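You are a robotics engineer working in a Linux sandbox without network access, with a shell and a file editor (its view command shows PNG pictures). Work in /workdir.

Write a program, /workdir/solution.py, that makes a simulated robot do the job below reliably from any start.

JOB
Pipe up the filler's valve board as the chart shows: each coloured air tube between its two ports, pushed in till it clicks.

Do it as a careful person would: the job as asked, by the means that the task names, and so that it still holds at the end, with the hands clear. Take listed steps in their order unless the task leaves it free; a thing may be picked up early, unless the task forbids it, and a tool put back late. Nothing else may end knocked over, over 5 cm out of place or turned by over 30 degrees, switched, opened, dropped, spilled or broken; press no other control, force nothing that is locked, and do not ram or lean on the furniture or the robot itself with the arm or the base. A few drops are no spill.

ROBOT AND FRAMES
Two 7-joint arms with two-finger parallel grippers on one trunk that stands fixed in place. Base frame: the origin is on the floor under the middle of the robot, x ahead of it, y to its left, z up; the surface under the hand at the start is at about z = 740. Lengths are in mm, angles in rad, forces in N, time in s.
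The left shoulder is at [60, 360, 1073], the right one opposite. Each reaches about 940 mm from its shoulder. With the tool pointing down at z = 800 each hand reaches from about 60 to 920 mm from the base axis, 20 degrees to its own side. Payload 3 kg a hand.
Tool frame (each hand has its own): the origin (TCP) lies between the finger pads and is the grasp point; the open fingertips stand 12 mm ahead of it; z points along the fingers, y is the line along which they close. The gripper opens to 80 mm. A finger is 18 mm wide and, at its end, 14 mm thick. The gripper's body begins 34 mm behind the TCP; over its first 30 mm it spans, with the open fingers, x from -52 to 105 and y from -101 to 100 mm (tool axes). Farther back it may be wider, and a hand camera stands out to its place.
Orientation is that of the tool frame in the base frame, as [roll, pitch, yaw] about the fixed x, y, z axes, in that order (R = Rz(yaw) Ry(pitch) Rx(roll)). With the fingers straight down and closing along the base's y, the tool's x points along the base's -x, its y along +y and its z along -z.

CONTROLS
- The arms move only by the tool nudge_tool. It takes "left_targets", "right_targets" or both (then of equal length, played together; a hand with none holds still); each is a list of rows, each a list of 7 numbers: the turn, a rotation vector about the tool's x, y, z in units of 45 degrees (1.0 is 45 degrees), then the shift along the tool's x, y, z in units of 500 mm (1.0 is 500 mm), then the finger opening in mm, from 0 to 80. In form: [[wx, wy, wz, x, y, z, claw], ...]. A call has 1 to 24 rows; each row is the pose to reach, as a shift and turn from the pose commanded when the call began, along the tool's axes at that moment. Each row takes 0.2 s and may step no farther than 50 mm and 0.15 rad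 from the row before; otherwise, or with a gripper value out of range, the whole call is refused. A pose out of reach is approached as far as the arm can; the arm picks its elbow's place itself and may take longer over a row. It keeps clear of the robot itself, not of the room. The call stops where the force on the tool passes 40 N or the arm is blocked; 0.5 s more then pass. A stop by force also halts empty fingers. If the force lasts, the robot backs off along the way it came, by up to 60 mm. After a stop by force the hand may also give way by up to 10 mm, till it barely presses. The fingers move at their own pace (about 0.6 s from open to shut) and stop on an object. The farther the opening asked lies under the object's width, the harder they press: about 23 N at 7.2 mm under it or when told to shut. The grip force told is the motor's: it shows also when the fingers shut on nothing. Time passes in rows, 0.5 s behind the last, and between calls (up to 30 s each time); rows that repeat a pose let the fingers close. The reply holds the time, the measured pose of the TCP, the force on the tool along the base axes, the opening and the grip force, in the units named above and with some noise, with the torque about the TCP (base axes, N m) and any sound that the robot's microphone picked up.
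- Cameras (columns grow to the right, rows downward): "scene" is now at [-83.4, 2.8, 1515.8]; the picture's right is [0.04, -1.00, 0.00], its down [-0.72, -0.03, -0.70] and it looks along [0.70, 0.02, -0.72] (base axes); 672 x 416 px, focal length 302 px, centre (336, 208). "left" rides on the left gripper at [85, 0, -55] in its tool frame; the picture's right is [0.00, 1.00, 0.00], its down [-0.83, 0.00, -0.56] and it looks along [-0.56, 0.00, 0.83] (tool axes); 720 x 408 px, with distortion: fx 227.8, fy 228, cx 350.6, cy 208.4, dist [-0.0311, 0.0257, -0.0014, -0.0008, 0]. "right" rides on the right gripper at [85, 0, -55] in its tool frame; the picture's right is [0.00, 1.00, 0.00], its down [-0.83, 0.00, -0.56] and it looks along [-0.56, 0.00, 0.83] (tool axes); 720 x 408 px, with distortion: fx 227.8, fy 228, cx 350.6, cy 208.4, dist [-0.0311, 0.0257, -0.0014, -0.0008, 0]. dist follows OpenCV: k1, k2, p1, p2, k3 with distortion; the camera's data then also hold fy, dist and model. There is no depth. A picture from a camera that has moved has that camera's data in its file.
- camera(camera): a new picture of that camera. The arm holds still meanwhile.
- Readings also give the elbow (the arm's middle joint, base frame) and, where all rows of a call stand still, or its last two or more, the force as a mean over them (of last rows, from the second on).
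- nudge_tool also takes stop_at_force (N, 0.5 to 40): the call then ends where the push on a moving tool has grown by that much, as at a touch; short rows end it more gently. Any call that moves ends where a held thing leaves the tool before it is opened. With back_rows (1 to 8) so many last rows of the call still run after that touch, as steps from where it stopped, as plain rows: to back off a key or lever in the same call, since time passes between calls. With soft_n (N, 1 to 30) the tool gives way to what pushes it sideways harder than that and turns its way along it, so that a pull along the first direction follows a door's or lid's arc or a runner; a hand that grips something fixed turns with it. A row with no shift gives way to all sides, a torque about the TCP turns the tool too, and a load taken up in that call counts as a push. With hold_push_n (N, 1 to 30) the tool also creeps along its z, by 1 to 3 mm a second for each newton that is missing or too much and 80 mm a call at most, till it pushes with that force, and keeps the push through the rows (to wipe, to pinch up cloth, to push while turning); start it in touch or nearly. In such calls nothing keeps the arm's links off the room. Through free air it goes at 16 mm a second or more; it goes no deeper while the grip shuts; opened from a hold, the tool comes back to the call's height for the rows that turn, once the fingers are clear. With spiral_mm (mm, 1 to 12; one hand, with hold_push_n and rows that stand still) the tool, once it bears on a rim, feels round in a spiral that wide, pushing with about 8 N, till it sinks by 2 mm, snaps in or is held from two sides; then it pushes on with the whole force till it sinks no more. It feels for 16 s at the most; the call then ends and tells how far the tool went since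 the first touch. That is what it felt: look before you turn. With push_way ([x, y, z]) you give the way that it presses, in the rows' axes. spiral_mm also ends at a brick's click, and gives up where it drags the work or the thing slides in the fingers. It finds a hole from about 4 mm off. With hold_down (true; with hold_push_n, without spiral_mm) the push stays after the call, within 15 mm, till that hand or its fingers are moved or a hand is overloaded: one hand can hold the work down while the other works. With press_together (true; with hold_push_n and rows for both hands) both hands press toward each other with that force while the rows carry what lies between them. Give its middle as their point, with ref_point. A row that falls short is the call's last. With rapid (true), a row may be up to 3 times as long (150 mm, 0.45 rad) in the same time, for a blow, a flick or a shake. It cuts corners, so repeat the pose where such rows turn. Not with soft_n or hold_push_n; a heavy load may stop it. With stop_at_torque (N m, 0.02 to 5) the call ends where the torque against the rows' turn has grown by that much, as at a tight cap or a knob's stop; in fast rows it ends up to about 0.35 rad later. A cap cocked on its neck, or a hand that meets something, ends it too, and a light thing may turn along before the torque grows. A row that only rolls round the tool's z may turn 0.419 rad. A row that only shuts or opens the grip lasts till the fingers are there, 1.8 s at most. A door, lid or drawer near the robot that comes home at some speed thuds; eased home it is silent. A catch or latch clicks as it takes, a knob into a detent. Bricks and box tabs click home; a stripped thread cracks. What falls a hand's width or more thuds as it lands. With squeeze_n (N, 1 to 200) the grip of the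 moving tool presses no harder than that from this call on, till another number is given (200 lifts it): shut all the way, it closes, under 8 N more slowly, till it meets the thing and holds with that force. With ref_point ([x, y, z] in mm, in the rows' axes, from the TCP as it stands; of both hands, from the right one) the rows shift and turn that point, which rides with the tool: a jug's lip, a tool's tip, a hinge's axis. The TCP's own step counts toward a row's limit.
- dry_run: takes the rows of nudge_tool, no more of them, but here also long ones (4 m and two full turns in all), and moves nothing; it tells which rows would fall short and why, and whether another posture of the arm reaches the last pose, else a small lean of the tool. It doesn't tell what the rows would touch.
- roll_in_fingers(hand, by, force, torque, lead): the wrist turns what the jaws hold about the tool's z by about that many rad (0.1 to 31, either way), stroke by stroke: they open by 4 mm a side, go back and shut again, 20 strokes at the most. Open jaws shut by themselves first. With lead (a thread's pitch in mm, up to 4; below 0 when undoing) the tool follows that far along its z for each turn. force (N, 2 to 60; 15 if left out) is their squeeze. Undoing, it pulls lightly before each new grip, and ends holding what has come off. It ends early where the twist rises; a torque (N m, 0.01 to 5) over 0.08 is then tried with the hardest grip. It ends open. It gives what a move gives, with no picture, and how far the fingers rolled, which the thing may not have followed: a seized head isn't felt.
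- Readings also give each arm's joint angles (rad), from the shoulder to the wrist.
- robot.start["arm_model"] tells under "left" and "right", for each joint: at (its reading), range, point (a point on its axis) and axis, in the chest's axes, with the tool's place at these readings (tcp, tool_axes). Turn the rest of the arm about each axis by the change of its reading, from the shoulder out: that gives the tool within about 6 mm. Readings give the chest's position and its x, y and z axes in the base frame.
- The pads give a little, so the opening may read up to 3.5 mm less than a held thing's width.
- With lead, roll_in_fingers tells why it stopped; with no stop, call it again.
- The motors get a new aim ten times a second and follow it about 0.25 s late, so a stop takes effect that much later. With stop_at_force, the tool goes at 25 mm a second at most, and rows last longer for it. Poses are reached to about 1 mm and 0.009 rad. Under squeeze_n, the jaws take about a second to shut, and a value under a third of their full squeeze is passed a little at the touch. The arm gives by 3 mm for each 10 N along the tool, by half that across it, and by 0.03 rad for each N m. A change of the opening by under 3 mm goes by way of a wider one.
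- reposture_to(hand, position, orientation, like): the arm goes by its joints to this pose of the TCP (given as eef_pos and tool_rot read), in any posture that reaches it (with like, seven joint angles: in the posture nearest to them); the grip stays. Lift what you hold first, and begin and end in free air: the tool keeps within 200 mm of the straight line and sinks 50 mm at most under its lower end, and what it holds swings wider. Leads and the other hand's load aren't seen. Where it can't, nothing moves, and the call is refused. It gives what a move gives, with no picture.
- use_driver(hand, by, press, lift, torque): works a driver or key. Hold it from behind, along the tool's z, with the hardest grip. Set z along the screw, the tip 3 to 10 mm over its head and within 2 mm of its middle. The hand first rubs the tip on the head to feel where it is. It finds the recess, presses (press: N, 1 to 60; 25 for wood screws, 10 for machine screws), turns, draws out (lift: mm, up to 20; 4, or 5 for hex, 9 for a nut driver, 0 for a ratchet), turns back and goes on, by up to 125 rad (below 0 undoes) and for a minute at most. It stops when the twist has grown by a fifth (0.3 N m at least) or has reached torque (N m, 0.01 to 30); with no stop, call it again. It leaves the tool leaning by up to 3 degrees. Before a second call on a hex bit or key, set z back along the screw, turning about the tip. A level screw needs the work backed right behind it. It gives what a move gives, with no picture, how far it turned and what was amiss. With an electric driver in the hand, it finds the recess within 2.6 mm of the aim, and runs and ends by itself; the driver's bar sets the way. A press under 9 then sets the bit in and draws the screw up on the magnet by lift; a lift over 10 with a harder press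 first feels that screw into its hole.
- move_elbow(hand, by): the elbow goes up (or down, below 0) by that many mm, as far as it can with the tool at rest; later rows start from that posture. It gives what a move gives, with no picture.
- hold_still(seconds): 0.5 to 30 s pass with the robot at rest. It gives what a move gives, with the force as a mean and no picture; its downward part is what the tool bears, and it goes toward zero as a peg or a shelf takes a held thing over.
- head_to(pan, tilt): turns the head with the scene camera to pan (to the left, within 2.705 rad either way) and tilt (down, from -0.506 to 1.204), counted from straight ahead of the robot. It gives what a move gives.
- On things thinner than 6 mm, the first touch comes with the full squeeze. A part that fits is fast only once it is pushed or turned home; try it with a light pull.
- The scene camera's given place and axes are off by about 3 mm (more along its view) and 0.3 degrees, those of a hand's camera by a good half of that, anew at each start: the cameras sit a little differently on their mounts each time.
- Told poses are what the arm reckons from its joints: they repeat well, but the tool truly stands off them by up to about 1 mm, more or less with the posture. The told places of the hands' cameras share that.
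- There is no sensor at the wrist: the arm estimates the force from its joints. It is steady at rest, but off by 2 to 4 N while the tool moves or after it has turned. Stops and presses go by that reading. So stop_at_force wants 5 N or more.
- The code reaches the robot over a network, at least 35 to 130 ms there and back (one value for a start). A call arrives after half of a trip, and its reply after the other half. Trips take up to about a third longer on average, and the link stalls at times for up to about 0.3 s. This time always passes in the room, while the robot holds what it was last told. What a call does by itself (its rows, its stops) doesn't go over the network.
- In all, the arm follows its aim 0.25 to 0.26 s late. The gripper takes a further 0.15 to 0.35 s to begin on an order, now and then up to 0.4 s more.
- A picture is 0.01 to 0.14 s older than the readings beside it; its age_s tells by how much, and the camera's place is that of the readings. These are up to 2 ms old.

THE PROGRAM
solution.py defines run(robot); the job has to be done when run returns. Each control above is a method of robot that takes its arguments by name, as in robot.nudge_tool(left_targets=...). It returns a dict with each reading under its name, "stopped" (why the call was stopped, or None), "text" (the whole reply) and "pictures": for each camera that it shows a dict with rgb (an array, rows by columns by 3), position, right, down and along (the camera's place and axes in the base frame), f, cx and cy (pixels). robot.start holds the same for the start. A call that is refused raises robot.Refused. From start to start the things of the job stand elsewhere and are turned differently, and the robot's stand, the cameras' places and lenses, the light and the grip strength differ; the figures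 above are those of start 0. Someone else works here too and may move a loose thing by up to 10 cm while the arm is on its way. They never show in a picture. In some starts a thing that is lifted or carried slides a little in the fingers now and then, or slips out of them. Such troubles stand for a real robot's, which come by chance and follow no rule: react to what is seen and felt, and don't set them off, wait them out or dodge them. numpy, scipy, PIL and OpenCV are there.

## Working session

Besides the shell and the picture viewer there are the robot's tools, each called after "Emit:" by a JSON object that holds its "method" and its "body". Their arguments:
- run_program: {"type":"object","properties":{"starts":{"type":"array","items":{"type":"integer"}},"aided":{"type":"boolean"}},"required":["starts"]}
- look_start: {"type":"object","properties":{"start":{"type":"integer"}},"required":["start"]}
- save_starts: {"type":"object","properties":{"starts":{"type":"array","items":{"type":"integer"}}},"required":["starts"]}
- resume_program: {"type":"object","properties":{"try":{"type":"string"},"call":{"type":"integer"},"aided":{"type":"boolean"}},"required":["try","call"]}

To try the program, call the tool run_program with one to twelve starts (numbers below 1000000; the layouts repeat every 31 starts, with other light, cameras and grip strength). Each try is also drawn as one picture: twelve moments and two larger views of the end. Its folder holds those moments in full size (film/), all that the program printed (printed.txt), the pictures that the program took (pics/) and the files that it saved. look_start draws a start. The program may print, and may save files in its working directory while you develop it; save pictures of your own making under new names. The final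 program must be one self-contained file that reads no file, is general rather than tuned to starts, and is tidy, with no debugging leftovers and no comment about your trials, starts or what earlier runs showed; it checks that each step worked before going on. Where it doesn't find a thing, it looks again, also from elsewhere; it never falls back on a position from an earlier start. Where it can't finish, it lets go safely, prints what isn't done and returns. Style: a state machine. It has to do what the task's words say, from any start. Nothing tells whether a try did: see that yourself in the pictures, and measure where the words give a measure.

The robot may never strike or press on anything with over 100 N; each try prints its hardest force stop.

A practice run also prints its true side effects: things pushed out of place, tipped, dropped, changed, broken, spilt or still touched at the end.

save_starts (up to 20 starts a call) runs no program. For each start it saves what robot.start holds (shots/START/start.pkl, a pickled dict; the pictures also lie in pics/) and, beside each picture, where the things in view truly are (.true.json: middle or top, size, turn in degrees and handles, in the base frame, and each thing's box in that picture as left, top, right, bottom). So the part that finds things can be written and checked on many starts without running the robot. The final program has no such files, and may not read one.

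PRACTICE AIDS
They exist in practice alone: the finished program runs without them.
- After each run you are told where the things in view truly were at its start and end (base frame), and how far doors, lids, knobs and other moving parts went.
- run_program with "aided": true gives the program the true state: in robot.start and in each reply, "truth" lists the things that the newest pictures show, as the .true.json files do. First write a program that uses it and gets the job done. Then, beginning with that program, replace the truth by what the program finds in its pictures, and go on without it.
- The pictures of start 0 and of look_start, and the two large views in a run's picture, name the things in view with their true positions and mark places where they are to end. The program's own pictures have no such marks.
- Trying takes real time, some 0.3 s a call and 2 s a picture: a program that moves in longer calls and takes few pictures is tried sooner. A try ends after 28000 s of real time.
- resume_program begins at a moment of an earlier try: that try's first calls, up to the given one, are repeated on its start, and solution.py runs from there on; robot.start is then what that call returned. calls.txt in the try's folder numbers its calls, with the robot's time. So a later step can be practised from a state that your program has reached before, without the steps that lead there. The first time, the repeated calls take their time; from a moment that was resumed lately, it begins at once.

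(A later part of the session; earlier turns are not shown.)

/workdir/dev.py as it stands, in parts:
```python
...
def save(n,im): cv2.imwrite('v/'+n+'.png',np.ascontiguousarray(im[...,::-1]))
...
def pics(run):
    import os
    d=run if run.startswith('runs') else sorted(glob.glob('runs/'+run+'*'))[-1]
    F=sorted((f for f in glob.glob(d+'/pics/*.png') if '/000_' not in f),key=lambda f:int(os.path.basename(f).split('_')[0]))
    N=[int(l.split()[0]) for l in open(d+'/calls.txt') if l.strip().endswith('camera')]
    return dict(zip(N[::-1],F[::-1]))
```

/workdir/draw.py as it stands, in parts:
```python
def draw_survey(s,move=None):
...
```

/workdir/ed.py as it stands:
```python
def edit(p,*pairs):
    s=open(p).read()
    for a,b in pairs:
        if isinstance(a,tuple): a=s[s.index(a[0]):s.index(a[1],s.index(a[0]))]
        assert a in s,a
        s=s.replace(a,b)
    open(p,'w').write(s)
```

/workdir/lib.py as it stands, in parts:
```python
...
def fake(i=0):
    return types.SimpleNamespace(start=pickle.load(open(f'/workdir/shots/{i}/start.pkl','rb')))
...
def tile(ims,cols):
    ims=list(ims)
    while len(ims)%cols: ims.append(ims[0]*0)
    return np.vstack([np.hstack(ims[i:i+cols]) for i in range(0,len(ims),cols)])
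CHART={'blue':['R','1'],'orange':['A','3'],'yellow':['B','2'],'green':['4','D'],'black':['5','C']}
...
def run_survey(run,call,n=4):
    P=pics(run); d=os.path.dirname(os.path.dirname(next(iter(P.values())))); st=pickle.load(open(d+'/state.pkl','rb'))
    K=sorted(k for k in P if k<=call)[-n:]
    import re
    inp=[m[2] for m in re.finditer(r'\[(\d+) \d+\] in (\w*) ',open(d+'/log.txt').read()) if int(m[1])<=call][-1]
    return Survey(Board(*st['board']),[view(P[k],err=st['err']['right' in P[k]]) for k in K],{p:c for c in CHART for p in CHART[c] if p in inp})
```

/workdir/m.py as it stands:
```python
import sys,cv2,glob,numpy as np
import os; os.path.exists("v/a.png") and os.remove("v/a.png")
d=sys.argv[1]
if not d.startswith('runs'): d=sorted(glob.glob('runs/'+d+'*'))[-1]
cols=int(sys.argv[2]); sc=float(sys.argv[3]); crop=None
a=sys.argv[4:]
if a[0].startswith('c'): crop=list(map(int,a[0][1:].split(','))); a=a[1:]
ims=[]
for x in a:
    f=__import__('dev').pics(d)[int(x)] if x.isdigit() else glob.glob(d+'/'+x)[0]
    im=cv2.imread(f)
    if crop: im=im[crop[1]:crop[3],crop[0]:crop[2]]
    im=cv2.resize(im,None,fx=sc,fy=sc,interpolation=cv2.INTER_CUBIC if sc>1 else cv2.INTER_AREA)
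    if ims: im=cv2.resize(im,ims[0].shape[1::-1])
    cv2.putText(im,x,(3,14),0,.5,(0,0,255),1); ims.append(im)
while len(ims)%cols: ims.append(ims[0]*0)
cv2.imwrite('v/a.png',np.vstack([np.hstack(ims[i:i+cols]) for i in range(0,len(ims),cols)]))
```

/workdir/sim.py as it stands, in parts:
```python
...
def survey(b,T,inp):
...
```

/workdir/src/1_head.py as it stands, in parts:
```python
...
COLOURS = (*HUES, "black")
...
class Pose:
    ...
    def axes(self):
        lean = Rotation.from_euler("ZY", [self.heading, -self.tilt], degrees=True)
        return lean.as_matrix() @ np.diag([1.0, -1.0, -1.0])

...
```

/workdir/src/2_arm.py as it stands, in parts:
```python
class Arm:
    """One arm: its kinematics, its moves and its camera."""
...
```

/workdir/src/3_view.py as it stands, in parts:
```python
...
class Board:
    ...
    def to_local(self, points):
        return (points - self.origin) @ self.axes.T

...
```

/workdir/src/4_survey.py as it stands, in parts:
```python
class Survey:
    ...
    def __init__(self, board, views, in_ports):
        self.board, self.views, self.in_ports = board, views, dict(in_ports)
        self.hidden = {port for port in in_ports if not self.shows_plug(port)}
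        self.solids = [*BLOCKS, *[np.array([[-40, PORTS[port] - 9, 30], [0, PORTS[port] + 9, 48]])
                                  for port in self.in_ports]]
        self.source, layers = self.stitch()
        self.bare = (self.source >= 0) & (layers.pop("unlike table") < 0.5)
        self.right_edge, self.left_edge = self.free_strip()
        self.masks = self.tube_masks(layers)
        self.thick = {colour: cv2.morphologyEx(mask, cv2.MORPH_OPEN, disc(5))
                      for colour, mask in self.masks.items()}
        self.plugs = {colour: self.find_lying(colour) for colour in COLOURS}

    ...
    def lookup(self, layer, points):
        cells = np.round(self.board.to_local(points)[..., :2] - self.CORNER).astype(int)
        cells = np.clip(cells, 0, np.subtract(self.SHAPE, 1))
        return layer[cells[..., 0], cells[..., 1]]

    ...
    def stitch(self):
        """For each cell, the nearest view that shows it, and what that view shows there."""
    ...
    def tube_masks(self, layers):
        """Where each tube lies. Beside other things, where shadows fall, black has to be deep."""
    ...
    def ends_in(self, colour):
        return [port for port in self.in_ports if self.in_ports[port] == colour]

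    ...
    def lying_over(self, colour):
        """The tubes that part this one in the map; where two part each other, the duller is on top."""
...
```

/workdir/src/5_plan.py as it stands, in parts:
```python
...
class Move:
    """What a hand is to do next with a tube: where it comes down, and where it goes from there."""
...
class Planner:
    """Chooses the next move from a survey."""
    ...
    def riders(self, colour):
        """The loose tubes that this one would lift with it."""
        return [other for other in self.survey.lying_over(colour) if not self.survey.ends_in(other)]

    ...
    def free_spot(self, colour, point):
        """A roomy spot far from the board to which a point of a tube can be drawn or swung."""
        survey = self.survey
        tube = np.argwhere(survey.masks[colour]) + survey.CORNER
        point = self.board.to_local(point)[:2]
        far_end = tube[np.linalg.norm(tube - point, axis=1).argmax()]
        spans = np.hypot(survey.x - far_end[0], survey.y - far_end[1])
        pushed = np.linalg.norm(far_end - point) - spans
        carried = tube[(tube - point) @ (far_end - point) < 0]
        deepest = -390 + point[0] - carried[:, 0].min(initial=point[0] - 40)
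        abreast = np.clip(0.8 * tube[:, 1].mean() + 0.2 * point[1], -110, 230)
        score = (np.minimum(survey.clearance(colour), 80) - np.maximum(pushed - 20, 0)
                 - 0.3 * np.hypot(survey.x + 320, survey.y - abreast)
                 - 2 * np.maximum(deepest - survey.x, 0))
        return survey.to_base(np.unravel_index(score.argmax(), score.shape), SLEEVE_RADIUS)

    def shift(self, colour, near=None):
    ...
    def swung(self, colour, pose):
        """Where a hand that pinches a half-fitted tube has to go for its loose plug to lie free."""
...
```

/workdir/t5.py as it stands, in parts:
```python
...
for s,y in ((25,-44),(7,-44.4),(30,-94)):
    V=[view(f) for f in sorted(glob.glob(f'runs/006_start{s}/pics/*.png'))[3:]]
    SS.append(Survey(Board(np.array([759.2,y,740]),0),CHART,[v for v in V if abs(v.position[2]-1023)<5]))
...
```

View /workdir/runs/031_start247/film.png

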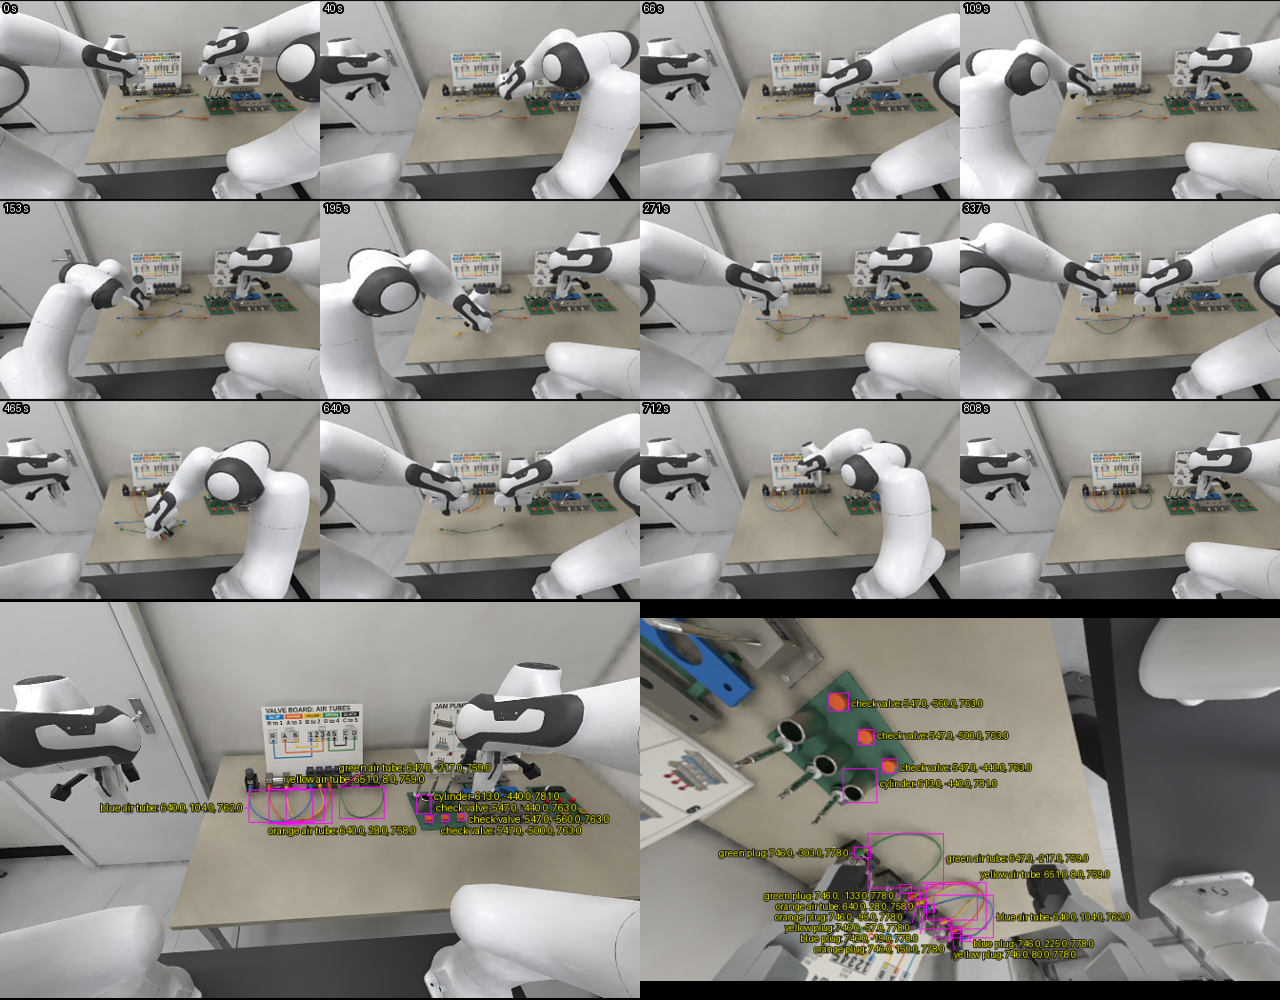

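View /workdir/v/a.png

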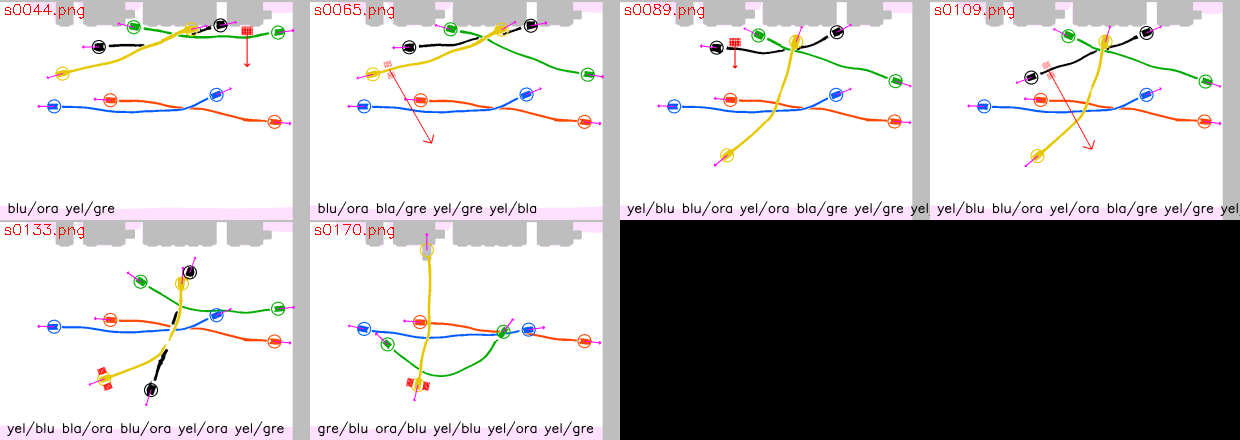

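```bash
cd /workdir && sed -n 60,213p src/4_survey.py; sed -n 133,152p runs/031_start247/calls.txt | tr '\n' ';'
```

```text
            better = shown & (coarseness < nearest)
            nearest[better], source[better] = coarseness[better], index
            images = {colour: view.likeness(colour) for colour in COLOURS}
            images["unlike table"] = np.float32((view.tones[1] > 0.14) | (view.relative[..., 1] < 0.45))
            for name, image in images.items():
                layers[name][better] = cv2.remap(image, pixels, None, cv2.INTER_LINEAR)[better]
        return source, layers

    def free_strip(self):
        """How far to the right and to the left the table is free of other things."""
        other = np.uint8((self.source >= 0) & ~self.bare & (self.x > -420) & (self.x < 0))
        other = cv2.morphologyEx(other, cv2.MORPH_OPEN, np.ones((20, 5)))
        taken = self.y[0, other.sum(axis=0) > 130]
        return (max(taken[taken < PORTS["D"] - 60], default=self.y.min()),
                min(taken[taken > PORTS["R"] + 60], default=self.y.max()))

    def tube_masks(self, layers):
        """Where each tube lies. Beside other things, where shadows fall, black has to be deep."""
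        inside = (self.y > self.right_edge + 3) & (self.y < self.left_edge - 3) & (self.x < 45)
        masks = {colour: without_specks((layers[colour] > 0.42) & inside) for colour in HUES}
        shaded = (cv2.dilate(sum(masks.values()), disc(8)) > 0) | (self.x > 5)
        deep = cv2.morphologyEx(np.uint8(layers["black"] > 0.7), cv2.MORPH_OPEN, disc(2)) > 0
        masks["black"] = without_specks(((layers["black"] > 0.4) & ~shaded | deep) & inside)
        return masks

    def find_lying(self, colour):
        _, _, stats, middles = cv2.connectedComponentsWithStats(self.thick[colour])
        plugs = []
        for middle in middles[1:][stats[1:, 4] > 120]:
            spot = self.to_base(middle[::-1], SLEEVE_RADIUS)
            fits = (lying_plug(view, colour, spot) for view in self.views_of(spot, 28, 28))
            plug = next(filter(None, fits), None)
            if plug and all(np.linalg.norm(plug.centre - other.centre) > 12 for other in plugs):
                plugs.append(plug)
        seen_in = set(self.ends_in(colour)) - self.hidden
        return sorted(plugs, key=lambda plug: -plug.score)[:2 - len(seen_in)]

    def fallen_out(self):
        """The ports whose plugs do not show in them, but on the table."""
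        return {port for colour in COLOURS for port in self.ends_in(colour)
                if port in self.hidden and len(self.plugs[colour] + self.ends_in(colour)) > 2}

    def ends_in(self, colour):
        return [port for port in self.in_ports if self.in_ports[port] == colour]

    @remembered
    def tube_points(self, colour):
        """Points along a tube's thin part, about 10 mm apart, each with the tube's heading there."""
        thin = self.masks[colour] & ~cv2.dilate(self.thick[colour], disc(12))
        cells = np.argwhere(without_specks(thin))
        _, firsts = np.unique(cells // 10, axis=0, return_index=True)
        points = []
        for cell in cells[firsts]:
            near = cells[np.linalg.norm(cells - cell, axis=1) < 13]
            if len(near) > 70:
                sizes, ways = np.linalg.eigh(np.cov(near.T))
                point = self.to_base(near.mean(axis=0), TUBE_RADIUS)
                if sizes[1] > 5 * sizes[0] and all(np.linalg.norm(point - p) > 6 for p, _ in points):
                    points.append((point, heading_of(ways[:, 1]) + self.board.heading))
        return points

    @remembered
    def lying_over(self, colour):
        """The tubes that part this one in the map; where two part each other, the duller is on top."""
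        count, labels = cv2.connectedComponents(self.masks[colour])
        pieces = [np.argwhere(labels == label)[::3] for label in range(1, count)]
        covers = {other: cv2.dilate(mask, disc(12 if other == "black" else 4))
                  for other, mask in self.masks.items()}
        found = set()
        for one, another in combinations(pieces, 2):
            gaps, nearest = cKDTree(another).query(one)
            if gaps.min() < 70:
                ends = one[gaps.argmin()], another[nearest[gaps.argmin()]]
                gap = self.to_base(np.linspace(*ends, 21), 0)
                found |= {other for other, cover in covers.items() if self.lookup(cover, gap).any()}
        return [other for other in sorted(found - {colour})
                if COLOURS.index(other) > COLOURS.index(colour) or colour not in self.lying_over(other)]

    def gap(self, colour, point):
        """How far a point is from a tube."""
        cells = np.argwhere(self.masks[colour]) + self.CORNER
        return np.linalg.norm(cells - self.board.to_local(point)[:2], axis=1).min(initial=np.inf)

    def reach_from_board(self, colour):
        """How far the farthest part of a tube lies from the board."""
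        depths = -self.x[self.masks[colour] > 0]
        return np.percentile(depths, 90) if len(depths) else np.inf

    @cached_property
    def fixed_heights(self):
        """The height of all that the hand must not touch, with a margin."""
        heights = np.float32(np.maximum(self.x - CHART_FOOT, 0) * 4)
        heights[(self.y < self.right_edge) | (self.y > self.left_edge)] = self.CLUTTER_HEIGHT
        for low, high in self.solids:
            (x0, y0), (x1, y1) = low[:2] - self.CORNER, high[:2] - self.CORNER + 1
            heights[x0:x1, y0:y1] = np.maximum(heights[x0:x1, y0:y1], high[2] + 3)
        return cv2.dilate(heights, disc(3))

    @cached_property
    def lasting_heights(self):
        """The same, with the fitted tubes."""
        heights = np.maximum(self.fixed_heights, 20 * np.uint8(self.fitted_tubes))
        for port in self.in_ports:
            raised = (self.x > -100) & (np.abs(self.y - PORTS[port]) < 6)
            heights[raised] = np.maximum(heights[raised], PORT_HEIGHT)
        return heights

    @cached_property
    def heights(self):
        """The same, with all tubes and their plugs."""
        heights = self.lasting_heights
        for colour in COLOURS:
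            heights = np.maximum(heights, self.masks[colour] * 2 * TUBE_RADIUS)
            heights = np.maximum(heights, self.thick[colour] * 2 * SLEEVE_RADIUS)
        return heights

    @cached_property
    def fitted_tubes(self):
        """Where the tubes lie that have both ends in."""
        masks = [self.masks[colour] for colour in COLOURS if len(self.ends_in(colour)) == 2]
        return sum(masks, np.zeros(self.SHAPE, np.uint8)) > 0

    def has_room(self, pose, opening, heights=None):
        """Whether the hand can come straight down to a pose."""
        points = pose.position + hand_points(opening) @ pose.axes.T
        below = self.lookup(self.heights if heights is None else heights, points)
        return not np.any((below > 0) & (below > points[:, 2] - TABLE))

    def alone_between(self, colour, pose, opening):
        """Whether no other tube than this one would lie between the fingers."""
        gap = [(x, y, 12) for x in range(-9, 10, 3) for y in np.linspace(-opening, opening, 15) / 2]
        points = pose.position + np.array(gap) @ pose.axes.T
        return all(self.lookup(mask, points).sum() < 2
                   for other, mask in self.masks.items() if other != colour)

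    @remembered
    def clearance(self, colour):
        """For each cell, the distance to the nearest thing other than this tube."""
        free = (self.fixed_heights == 0) & (self.x > -480)
        for other in COLOURS:
            if other != colour:
                free &= self.masks[other] == 0
        return cv2.distanceTransform(np.uint8(free), cv2.DIST_L2, 3)


def without_specks(mask):
    """A mask with its pinholes shut and without its short pieces."""
    mask = cv2.morphologyEx(np.uint8(mask), cv2.MORPH_CLOSE, disc(1))
    _, labels, stats, _ = cv2.connectedComponentsWithStats(mask)
    keep = (np.hypot(stats[:, 2], stats[:, 3]) > 24) & (stats[:, 4] > 90)
    keep[0] = False
    return np.uint8(keep[labels])


133 217.6 s reposture_to;134 219.5 s reposture_to;135 220.7 s reposture_to;136 220.8 s camera;137 223.0 s nudge_tool;138 223.7 s nudge_tool;139 224.9 s nudge_tool;140 226.8 s nudge_tool;141 228.4 s nudge_tool;142 229.8 s nudge_tool;143 231.1 s nudge_tool;144 233.0 s reposture_to;145 235.4 s reposture_to;146 238.4 s nudge_tool;147 239.6 s nudge_tool;148 241.6 s nudge_tool;149 244.0 s nudge_tool;150 245.9 s reposture_to;151 246.0 s camera;152 247.4 s nudge_tool;
```

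```bash
cd /workdir && python3 - <<'EOF'
import dev
P=dev.pics('031_start247'); print([(n,P[n].split('_')[-1][0]) for n in sorted(P) if 95<n<172])
EOF
python3 m.py 031_start247 2 1 125 127 130 132 136 151
```

```text
[(102, 'l'), (104, 'l'), (106, 'r'), (108, 'r'), (126, 'l'), (128, 'l'), (130, 'r'), (132, 'r'), (136, 'l'), (151, 'l'), (163, 'l'), (165, 'l'), (167, 'r'), (169, 'r')]Traceback (most recent call last):
  File "/workdir/m.py", line 10, in <module>
    f=__import__('dev').pics(d)[int(x)] if x.isdigit() else glob.glob(d+'/'+x)[0]
      ~~~~~~~~~~~~~~~~~~~~~~~~~^^^^^^^^
KeyError: 125
```

```bash
cd /workdir && python3 m.py 031_start247 2 1 126 128 130 132 136 151
```

```text
(no output)
```

View /workdir/v/a.png

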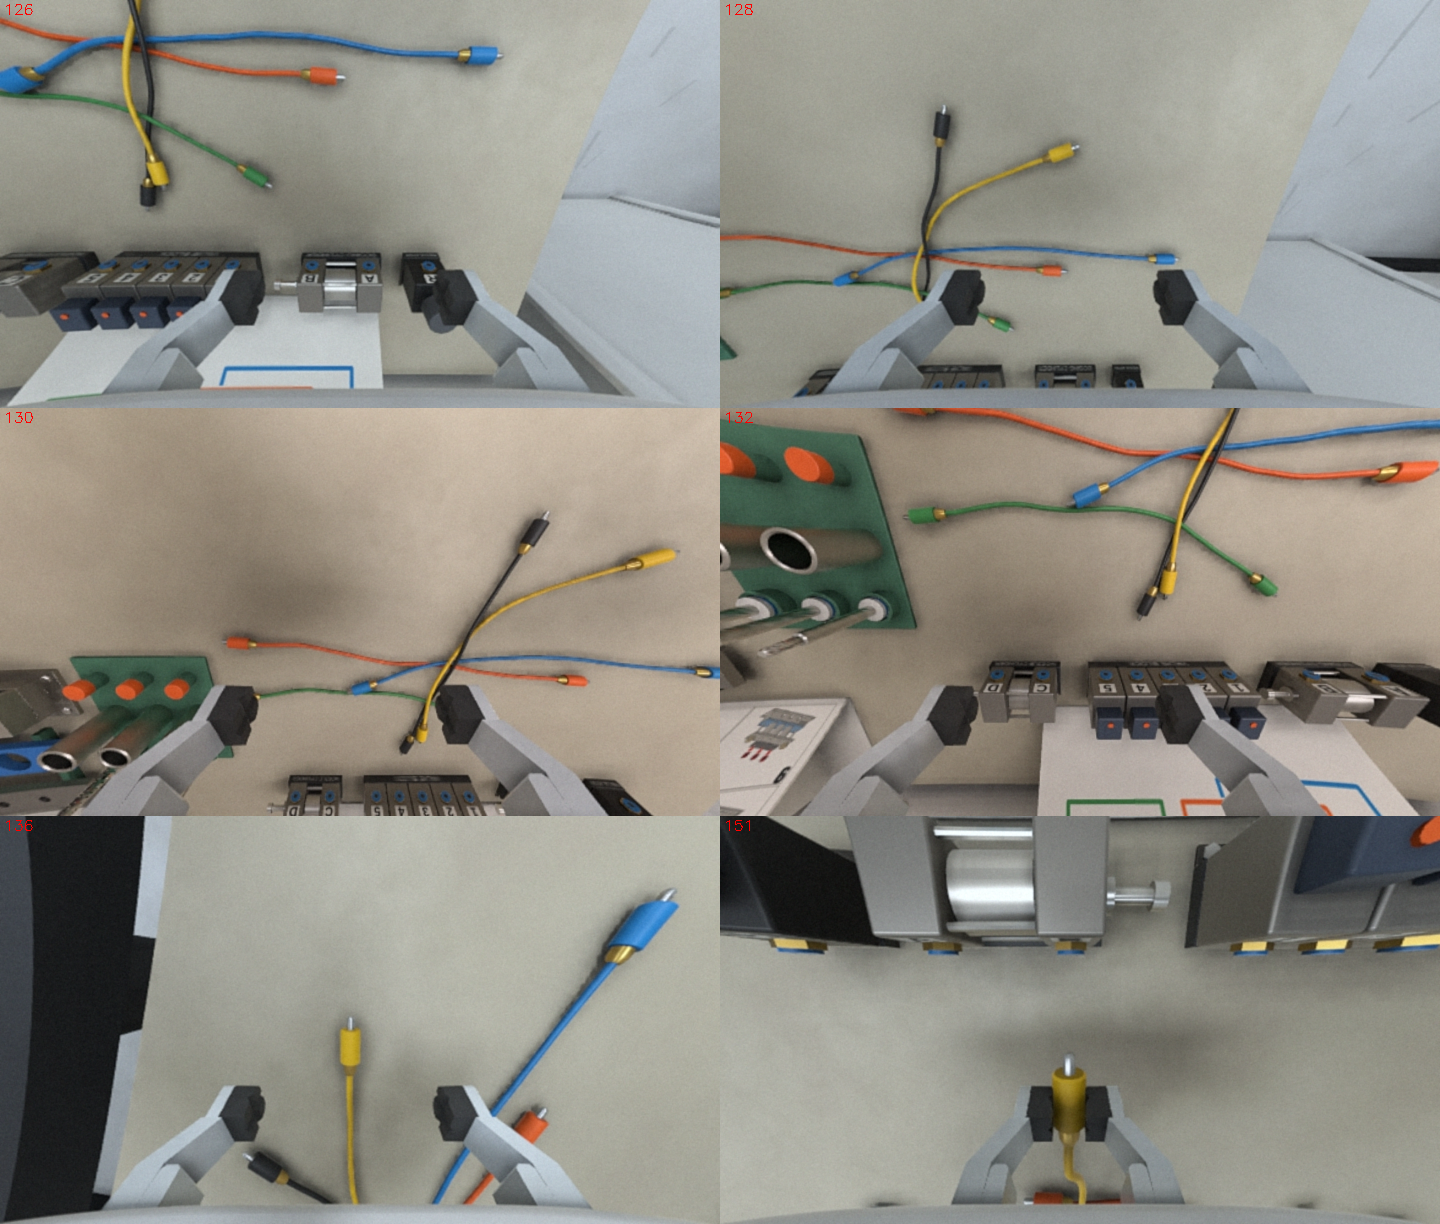

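```bash
cd /workdir && cat t8.py; cat draw.py; sed -n 1,102p src/3_view.py
```

```text
from lib import *
import re
ims=[]
for d in sorted(sum([glob.glob('runs/'+a+'*') for a in sys.argv[1:]],[])):
    if not os.path.exists(d+'/calls.txt'): continue
    L=open(d+'/log.txt').read()
    c=int(re.search(r'\[(\d+) \d+\] study_chart',L)[1]); c2=re.search(r'\[(\d+) \d+\] in ',L)
    if not c2: continue
    P=pics(d); st=pickle.load(open(d+'/state.pkl','rb')); B=Board(*st['board'])
    v=view(P[c],err=st['err']['right' in P[c]])
    S=run_survey(d,int(c2[1]))
    print(d,read_chart(v,B)==CHART,B.origin,S.right_edge,S.left_edge,''.join(str(len(S.plugs[c])) for c in COLOURS))
    ims.append(cv2.resize(draw_survey(S),None,fx=.4,fy=.4,interpolation=cv2.INTER_AREA))
save('a',tile(ims,4))
def draw_survey(s,move=None):
    P={'blue':(0,90,255),'orange':(255,70,0),'yellow':(230,200,0),'green':(0,170,0),'black':(0,0,0)}
    o=np.full(s.SHAPE+(3,),255,np.uint8); o[s.source<0]=(255,225,255); o[s.fixed_heights>0]=(190,190,190)
    for c,m in s.masks.items(): o[m>0]=P[c]
    px=lambda p:tuple(int(round(v)) for v in (s.board.to_local(p)[:2]-s.CORNER)[::-1])
    for p in [q for l in s.plugs.values() for q in l]+[Plug(c,s.board.seat(p),0) for p,c in s.in_ports.items() if p not in s.hidden]:
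        cv2.circle(o,px(p.centre),18,P[p.colour],2); cv2.arrowedLine(o,px(p.centre),px(p.centre+45*level(p.heading)),(255,0,255),2)
    if move:
        for q in move.pose.position+hand_points(move.opening)@move.pose.axes.T:
            if q[2]<move.pose.position[2]: cv2.circle(o,px(q),1,(255,0,0))
        if move.goal: cv2.arrowedLine(o,px(move.pose.position),px(move.goal.position),(255,0,0),2)
    o=np.ascontiguousarray(o[::-1,::-1][50:,:-100])
    return cv2.putText(o,' '.join(a[:3]+'/'+c[:3] for c in P for a in s.lying_over(c)),(20,590),0,1.2,(0,0,0),2)
def hue_and_saturation(image):
    red, green, blue = np.moveaxis(image, -1, 0)
    a, b = red - (green + blue) / 2, 0.866 * (green - blue)
    return np.degrees(np.arctan2(b, a)), np.hypot(a, b) / np.maximum(image.max(axis=-1), 0.4)


class View:
    """A hand camera's picture with its geometry."""

    def __init__(self, picture, mount_error, fingers=()):
        self.picture, self.fingers = picture, fingers
        told = np.array([picture["right"], picture["down"], picture["along"]], float)
        self.position = picture["position"] + mount_error[:3] @ told
        self.axes = Rotation.from_rotvec(mount_error[3:], degrees=True).as_matrix() @ told
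        self.focal = np.array([picture["f"], picture.get("fy", picture["f"])])
        self.centre = np.array([picture["cx"], picture["cy"]])
        self.distortion = np.array(picture.get("dist", np.zeros(5)), float)
        self.rgb = picture["rgb"]

    def project(self, points):
        local = (points - self.position) @ self.axes.T
        x, y = np.moveaxis(np.clip(local[..., :2] / np.maximum(local[..., 2:], 1), -3, 3), -1, 0)
        k1, k2, p1, p2, k3 = self.distortion
        r2 = x * x + y * y
        gain = 1 + r2 * (k1 + r2 * (k2 + r2 * k3)) + 2 * (p1 * y + p2 * x)
        return np.stack([x * gain + p2 * r2, y * gain + p1 * r2], axis=-1) * self.focal + self.centre

    def on_plane(self, pixels, point, normal):
        """Where the rays through some pixels meet a plane."""
        flat = (np.reshape(pixels, (-1, 1, 2)) - self.centre) / self.focal
        flat = cv2.undistortPoints(flat, np.eye(3), self.distortion)[:, 0]
        rays = np.c_[flat, np.ones(len(flat))] @ self.axes
        return self.position + rays * ((point - self.position) @ normal / (rays @ normal))[:, None]

    def sample(self, image, points, outside=0.0):
        """An image's values where a 2-D array of points shows."""
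        return cv2.remap(image, self.project(points).astype(np.float32), None, cv2.INTER_LINEAR,
                         borderValue=(outside,) * 3)

    def visible(self, solids=()):
        """1 where neither the hand nor one of the given convex solids is in the way, else 0."""
        mask = np.ones(self.rgb.shape[:2], np.uint8)
        mask[-26:] = 0
        for solid in (*self.fingers, *solids):
            if ((solid - self.position) @ self.axes[2]).max() > 1:
                cv2.fillConvexPoly(mask, cv2.convexHull(self.outline(solid)), 0)
        return cv2.erode(mask, np.ones((3, 3))).astype(np.float32)

    @cached_property
    def beside_hand(self):
        return self.visible()

    def outline(self, solid):
        """Pixels along the lines between a solid's corners, as far as they are near the picture."""
        share = np.linspace(0, 1, 12)[:, None, None, None]
        pixels = self.project(share * solid + (1 - share) * solid[:, None]).reshape(-1, 2)
        return np.round(np.clip(pixels, -60, np.add(self.rgb.shape[1::-1], 60))).astype(np.int32)

    def table_colour(self):
        """The colour of the bare table; its tint is taken from where it is not overexposed."""
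        pixels = cv2.resize(self.rgb, None, fx=0.2, fy=0.2, interpolation=cv2.INTER_AREA)
        rows, columns = np.indices(pixels.shape[:2]).reshape(2, -1)
        spots = self.on_plane(np.c_[columns, rows] * 5.0 + 2, TABLE * UP, UP)
        ahead = (spots - self.position) @ self.axes[2] > 0
        on_table = ahead & (np.abs(spots[:, 0] - 540) < 200) & (np.abs(spots[:, 1] - 20) < 360)
        pixels = pixels.reshape(-1, 3)[on_table if on_table.sum() > 50 else ahead] + 1.0
        peaks = pixels.max(axis=1)
        sound = pixels[peaks <= max(WHITE - 5, np.percentile(peaks, 15))]
        return np.median(sound / sound[:, 2:], axis=0) * np.percentile(pixels[:, 2], 60)

    @cached_property
    def relative(self):
        """The picture, smoothed and divided by the table's colour, with overexposure made good."""
        relative = self.rgb / self.table_colour().astype(np.float32)
        for channel in (1, 0):
            clipped = self.rgb[..., channel] >= WHITE
            relative[clipped, channel] = relative[clipped, channel:channel + 2].max(axis=1)
        return cv2.GaussianBlur(relative, (0, 0), 0.6)

    @cached_property
    def tones(self):
        return hue_and_saturation(self.relative)

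    @remembered
    def likeness(self, colour):
        """For each pixel, from 0 to 1, how much it has one of the tubes' colours."""
        hue, saturation = self.tones
        if colour in HUES:
            wanted, full = HUES[colour]
            width = 12 if colour in ("orange", "yellow") else 28
            alike = np.clip(3 - 2.5 * np.abs(wrapped(hue - wanted)) / width, 0, 1)
            return alike * np.clip(saturation / full, 0, 1)
        light = np.minimum(self.relative.max(axis=-1), 1.1)
        size = int(np.clip(32 * self.focal[0] / (self.position[2] - TABLE), 15, 91))
        around = cv2.morphologyEx(light, cv2.MORPH_CLOSE, np.ones((size, size)))
        dark = ramp(light / np.maximum(around, 0.65), 0.84, 0.44)
        red, green, blue = np.moveaxis(cv2.GaussianBlur(self.relative, (0, 0), 0.7), -1, 0)
        cooler_than_shadow = ramp((blue - red) / np.maximum(light, 0.35), -0.08, -0.02)
        neutral = ramp((green - red) / np.maximum(light, 0.35), 0.2, 0.1)
        return dark * cooler_than_shadow * neutral * ramp(saturation, 0.36, 0.26)
```

```bash
cd /workdir && cat lib.py; cat > t18.py <<'EOF'
from lib import *
d='runs/031_start247'
S=run_survey(d,133)
print({c:S.lying_over(c) for c in COLOURS})
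src,L=S.stitch()
a=draw_survey(S)
b=np.dstack([L['yellow'],L['black'],L['black']])[::-1,::-1][50:,:-100]
crop=lambda im:cv2.resize(np.ascontiguousarray(im[100:520,260:620]),None,fx=1.8,fy=1.8)
save('a',np.hstack([crop(a),crop(np.uint8(255*b.clip(0,1)))]))
EOF
python3 t18.py
```

```text
import glob,pickle,types,json,sys,os
from dev import *
exec(''.join(open(f).read() for f in sorted(glob.glob('/workdir/src/*.py'))))
def fake(i=0):
    return types.SimpleNamespace(start=pickle.load(open(f'/workdir/shots/{i}/start.pkl','rb')))
def view(path,opening=80,err=np.zeros(6)):
    d=load(path); C=np.array([d['right'],d['down'],d['along']]); 
    T=np.array([[0,1,0],[-.8273,0,-.5617],[-.5617,0,.8273]]); A=C.T@T; p=d['position']-A@[85,0,-55]
    return View(d,np.array(err),[p+corners(b)@A.T for b in finger_boxes(opening)])
PAL={'blue':(0,90,255),'orange':(255,70,0),'yellow':(230,200,0),'green':(0,170,0),'black':(0,0,0)}
def paint(maps):
    o=np.full(next(iter(maps.values())).shape+(3,),255.)
    for c,m in maps.items(): o=o*(1-m[...,None])+m[...,None]*np.array(PAL[c])
    return o.astype(np.uint8)
exec(open('/workdir/draw.py').read())
def true_plugs(s):
    out={}
    for f in glob.glob(f'/workdir/shots/{s}/pics/*.true.json'):
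        for t in json.load(open(f))['things']:
            if t['name'].endswith(' plug'): out[tuple(t['centre'])]=t
    return list(out.values())
def crop_plug(v,p,img=None,size=110):
    c=v.project(p.centre); r=max(12,38*v.focal[0]/((p.centre-v.position)@v.axes[2])); k=size/2/r
    M=np.array([[k,0,size/2-k*c[0]],[0,k,size/2-k*c[1]]])
    a=cv2.warpAffine(v.rgb,M,(size,size),flags=cv2.INTER_CUBIC)
    b=cv2.warpAffine(np.dstack([np.uint8(255-255*v.likeness(p.colour))]*3),M,(size,size),flags=cv2.INTER_LINEAR)
    ax=level(p.heading)[None]
    pts,w=sleeve_probes(v,p.centre[None],ax)
    for q,ww in zip(v.project(pts)[0],w):
        cv2.circle(b,tuple(np.round(M@[*q,1]).astype(int).tolist()),0,(0,255,0) if ww>0 else (255,0,0))
    return a,b
def tile(ims,cols):
    ims=list(ims)
    while len(ims)%cols: ims.append(ims[0]*0)
    return np.vstack([np.hstack(ims[i:i+cols]) for i in range(0,len(ims),cols)])
CHART={'blue':['R','1'],'orange':['A','3'],'yellow':['B','2'],'green':['4','D'],'black':['5','C']}
BOARDS=pickle.load(open('/workdir/boards.pkl','rb'))
def start_survey(i):
    b=BOARDS[i][0]; b=Board(np.array([b[0],b[1],740.]),0)
    return Survey(b,[view(f'/workdir/shots/{i}/pics/000_{h}') for h in('left','right')],{})
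os.path.exists('/workdir/v/a.png') and os.remove('/workdir/v/a.png')

def run_survey(run,call,n=4):
    P=pics(run); d=os.path.dirname(os.path.dirname(next(iter(P.values())))); st=pickle.load(open(d+'/state.pkl','rb'))
    K=sorted(k for k in P if k<=call)[-n:]
    import re
    inp=[m[2] for m in re.finditer(r'\[(\d+) \d+\] in (\w*) ',open(d+'/log.txt').read()) if int(m[1])<=call][-1]
    return Survey(Board(*st['board']),[view(P[k],err=st['err']['right' in P[k]]) for k in K],{p:c for c in CHART for p in CHART[c] if p in inp})
{'orange': ['black', 'blue', 'yellow'], 'yellow': [], 'blue': ['yellow'], 'green': ['yellow'], 'black': []}
```

View /workdir/v/a.png

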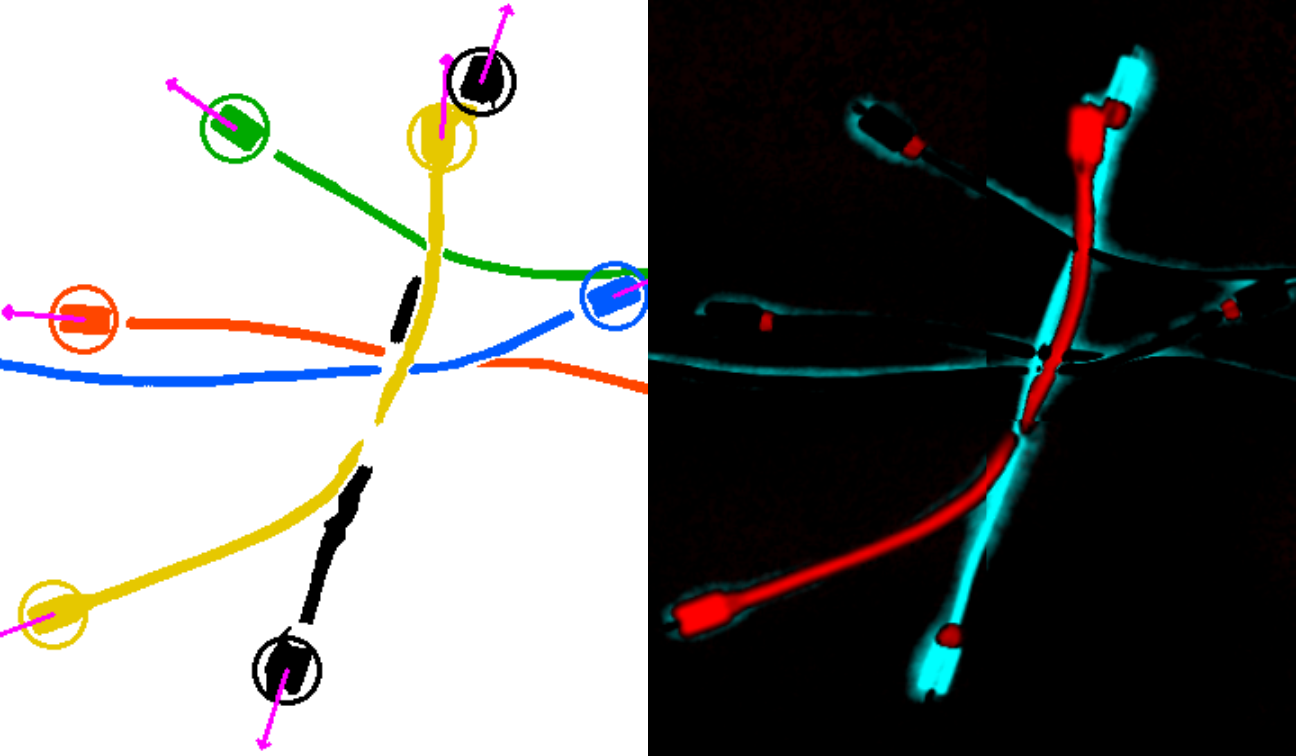

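```bash
cd /workdir && python3 - <<'EOF'
from ed import edit
edit('src/4_survey.py',
("        self.masks = self.tube_masks(layers)\n","        self.masks = self.tube_masks(layers)\n        self.maybe_black = (layers[\"black\"] > 0.5) & (cv2.dilate(self.masks[\"black\"], np.ones((81, 81))) > 0)\n"),
("""                found |= {other for other, cover in covers.items() if self.lookup(cover, gap).any()}
""","""                over = {other for other, cover in covers.items() if self.lookup(cover, gap).any()}
                if over == {colour} and self.lookup(self.maybe_black, gap).any():
                    over = {"black"}
                found |= over
"""))
edit('src/5_plan.py',
("""                 - 2 * np.maximum(deepest - survey.x, 0))
""","""                 - 2 * np.maximum(deepest - survey.x, 0)
                 - 50 * survey.beyond(self.riders(colour), point))
"""),
('''        """A roomy spot far from the board to which a point of a tube can be drawn or swung."""''',
 '''        """A roomy spot far from the board to draw a point of a tube to, twisting it round no other."""'''))
edit('src/4_survey.py',("    def gap(self, colour, point):",'''    def beyond(self, colours, origin):
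        """The cells that lie behind one of these tubes, as seen from a point in the board's axes."""
        dx, dy = self.x - origin[0], self.y - origin[1]
        sectors, radii = (np.degrees(np.arctan2(dy, dx)) // 4).astype(int) % 90, np.hypot(dx, dy)
        nearest = np.full(90, np.inf)
        for colour in colours:
            tube = self.masks[colour] > 0
            np.minimum.at(nearest, sectors[tube], radii[tube])
        return radii > nearest[sectors]

    def gap(self, colour, point):'''))
EOF
cat > t19.py <<'EOF'
from lib import *
import re
ims=[];ims2=[];ns=nsh=nr=0
arms=[Arm(fake(),'left'),Arm(fake(),'right')]
for d in sorted(sum([glob.glob('runs/'+a+'*') for a in sys.argv[1:]],[])):
    if not os.path.exists(d+'/log.txt') or not glob.glob(d+'/pics/*.png'): continue
    for l in open(d+'/log.txt'):
        m=re.match(r'\[(\d+) \d+\] in (\w*) .*-> (\w+) ?(\w+)? ?(\w+)? ?\w* ?(\[.*?\])?',l)
        if not m or len(m[2])>6: continue
        S=run_survey(d,int(m[1])); ns+=1
        new={c:S.lying_over(c) for c in COLOURS}
        mb=S.maybe_black; S.maybe_black=mb*0; del S.known_lying_over
        old={c:S.lying_over(c) for c in COLOURS}
        S.maybe_black=mb; del S.known_lying_over
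        tag=d[5:8]+'_'+d[14:]+'@'+m[1]
        if old!=new and not S.ends_in('black'):
            print(tag,[(c,old[c],new[c]) for c in COLOURS if old[c]!=new[c]])
            ims.append(cv2.putText(cv2.resize(draw_survey(S),None,fx=.5,fy=.5,interpolation=cv2.INTER_AREA),tag,(3,14),0,.5,(255,0,0)))
        if m[3]=='shift' and not S.ends_in(m[5]):
            nsh+=1; Pl=Planner(arms,CHART,S,[]); pt=np.array(list(map(float,re.findall(r'-?\d+',m[6]))))
            if Pl.riders(m[5]):
                nr+=1; a=Pl.free_spot(m[5],pt); r=Pl.riders(m[5]); Pl.riders=lambda c:[]; b=Pl.free_spot(m[5],pt)
                B=S.beyond(r,S.board.to_local(pt)[:2])
                print('   shift',tag,m[5],r,'crossed',S.lookup(B,b),'now',S.lookup(B,a))
                if S.lookup(B,b):
                    im=np.minimum(draw_survey(S,Move('',None,'',Pose(pt,0,0),0,goal=Pose(a,0,0))),draw_survey(S,Move('',None,'',Pose(pt,0,0),0,goal=Pose(b,0,0)))//2+127)
                    ims2.append(cv2.putText(cv2.resize(im,None,fx=.45,fy=.45,interpolation=cv2.INTER_AREA),tag,(3,14),0,.5,(255,0,0)))
print(ns,nsh,nr)
ims and save('a',tile(ims,3)); ims2 and save('b',tile(ims2,3))
EOF
python3 t19.py 015 016 018 031
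```

```text
   shift 015_32@43 yellow ['green'] crossed False now False
   shift 015_32@67 black ['yellow'] crossed True now False
   shift 015_38@43 orange ['green', 'yellow'] crossed False now False
   shift 015_38@67 green ['black'] crossed False now False
   shift 015_38@115 black ['orange'] crossed False now False
015_38@139 [('orange', ['blue', 'yellow'], ['black', 'blue', 'yellow']), ('black', ['orange'], [])]
   shift 015_38@139 green ['black'] crossed True now False
   shift 015_51@43 green ['yellow'] crossed False now False
   shift 015_51@114 black ['blue'] crossed False now False
015_51@139 [('orange', ['green'], ['black', 'green']), ('green', [], ['black'])]
   shift 015_53@70 green ['yellow'] crossed False now False
   shift 015_59@218 blue ['green', 'yellow'] crossed False now False
   shift 015_59@242 blue ['green', 'yellow'] crossed False now False
   shift 015_59@338 orange ['blue', 'yellow'] crossed False now False
   shift 016_101@43 orange ['yellow'] crossed False now False
   shift 016_101@253 orange ['yellow'] crossed False now False
016_105@44 [('green', [], ['black']), ('black', ['green'], [])]
016_105@69 [('green', [], ['black']), ('black', ['green'], [])]
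018_124@158 [('blue', ['green', 'yellow'], ['black', 'green', 'yellow'])]
018_130@135 [('yellow', [], ['black'])]
018_130@172 [('green', ['yellow'], ['black', 'yellow']), ('black', ['blue', 'green'], ['blue'])]
018_130@204 [('green', [], ['black']), ('black', ['blue', 'green'], ['blue'])]
   shift 018_147@67 black ['yellow'] crossed False now False
   shift 018_150@67 orange ['yellow'] crossed True now False
018_153@67 [('orange', ['yellow'], ['black', 'yellow']), ('black', ['blue', 'orange'], ['blue'])]
018_153@89 [('orange', ['yellow'], ['black', 'yellow']), ('black', ['orange'], [])]
018_153@160 [('orange', ['yellow'], ['black', 'yellow'])]
   shift 018_154@109 black ['yellow'] crossed True now True
018_154@133 [('yellow', [], ['black']), ('black', ['yellow'], [])]
   shift 018_154@203 green ['black'] crossed False now False
   shift 031_221@131 green ['black'] crossed False now False
031_226@194 [('blue', ['green'], ['black', 'green'])]
031_226@228 [('blue', [], ['black'])]
   shift 031_247@109 black ['yellow'] crossed True now False
031_247@133 [('yellow', [], ['black'])]
310 68 20
```

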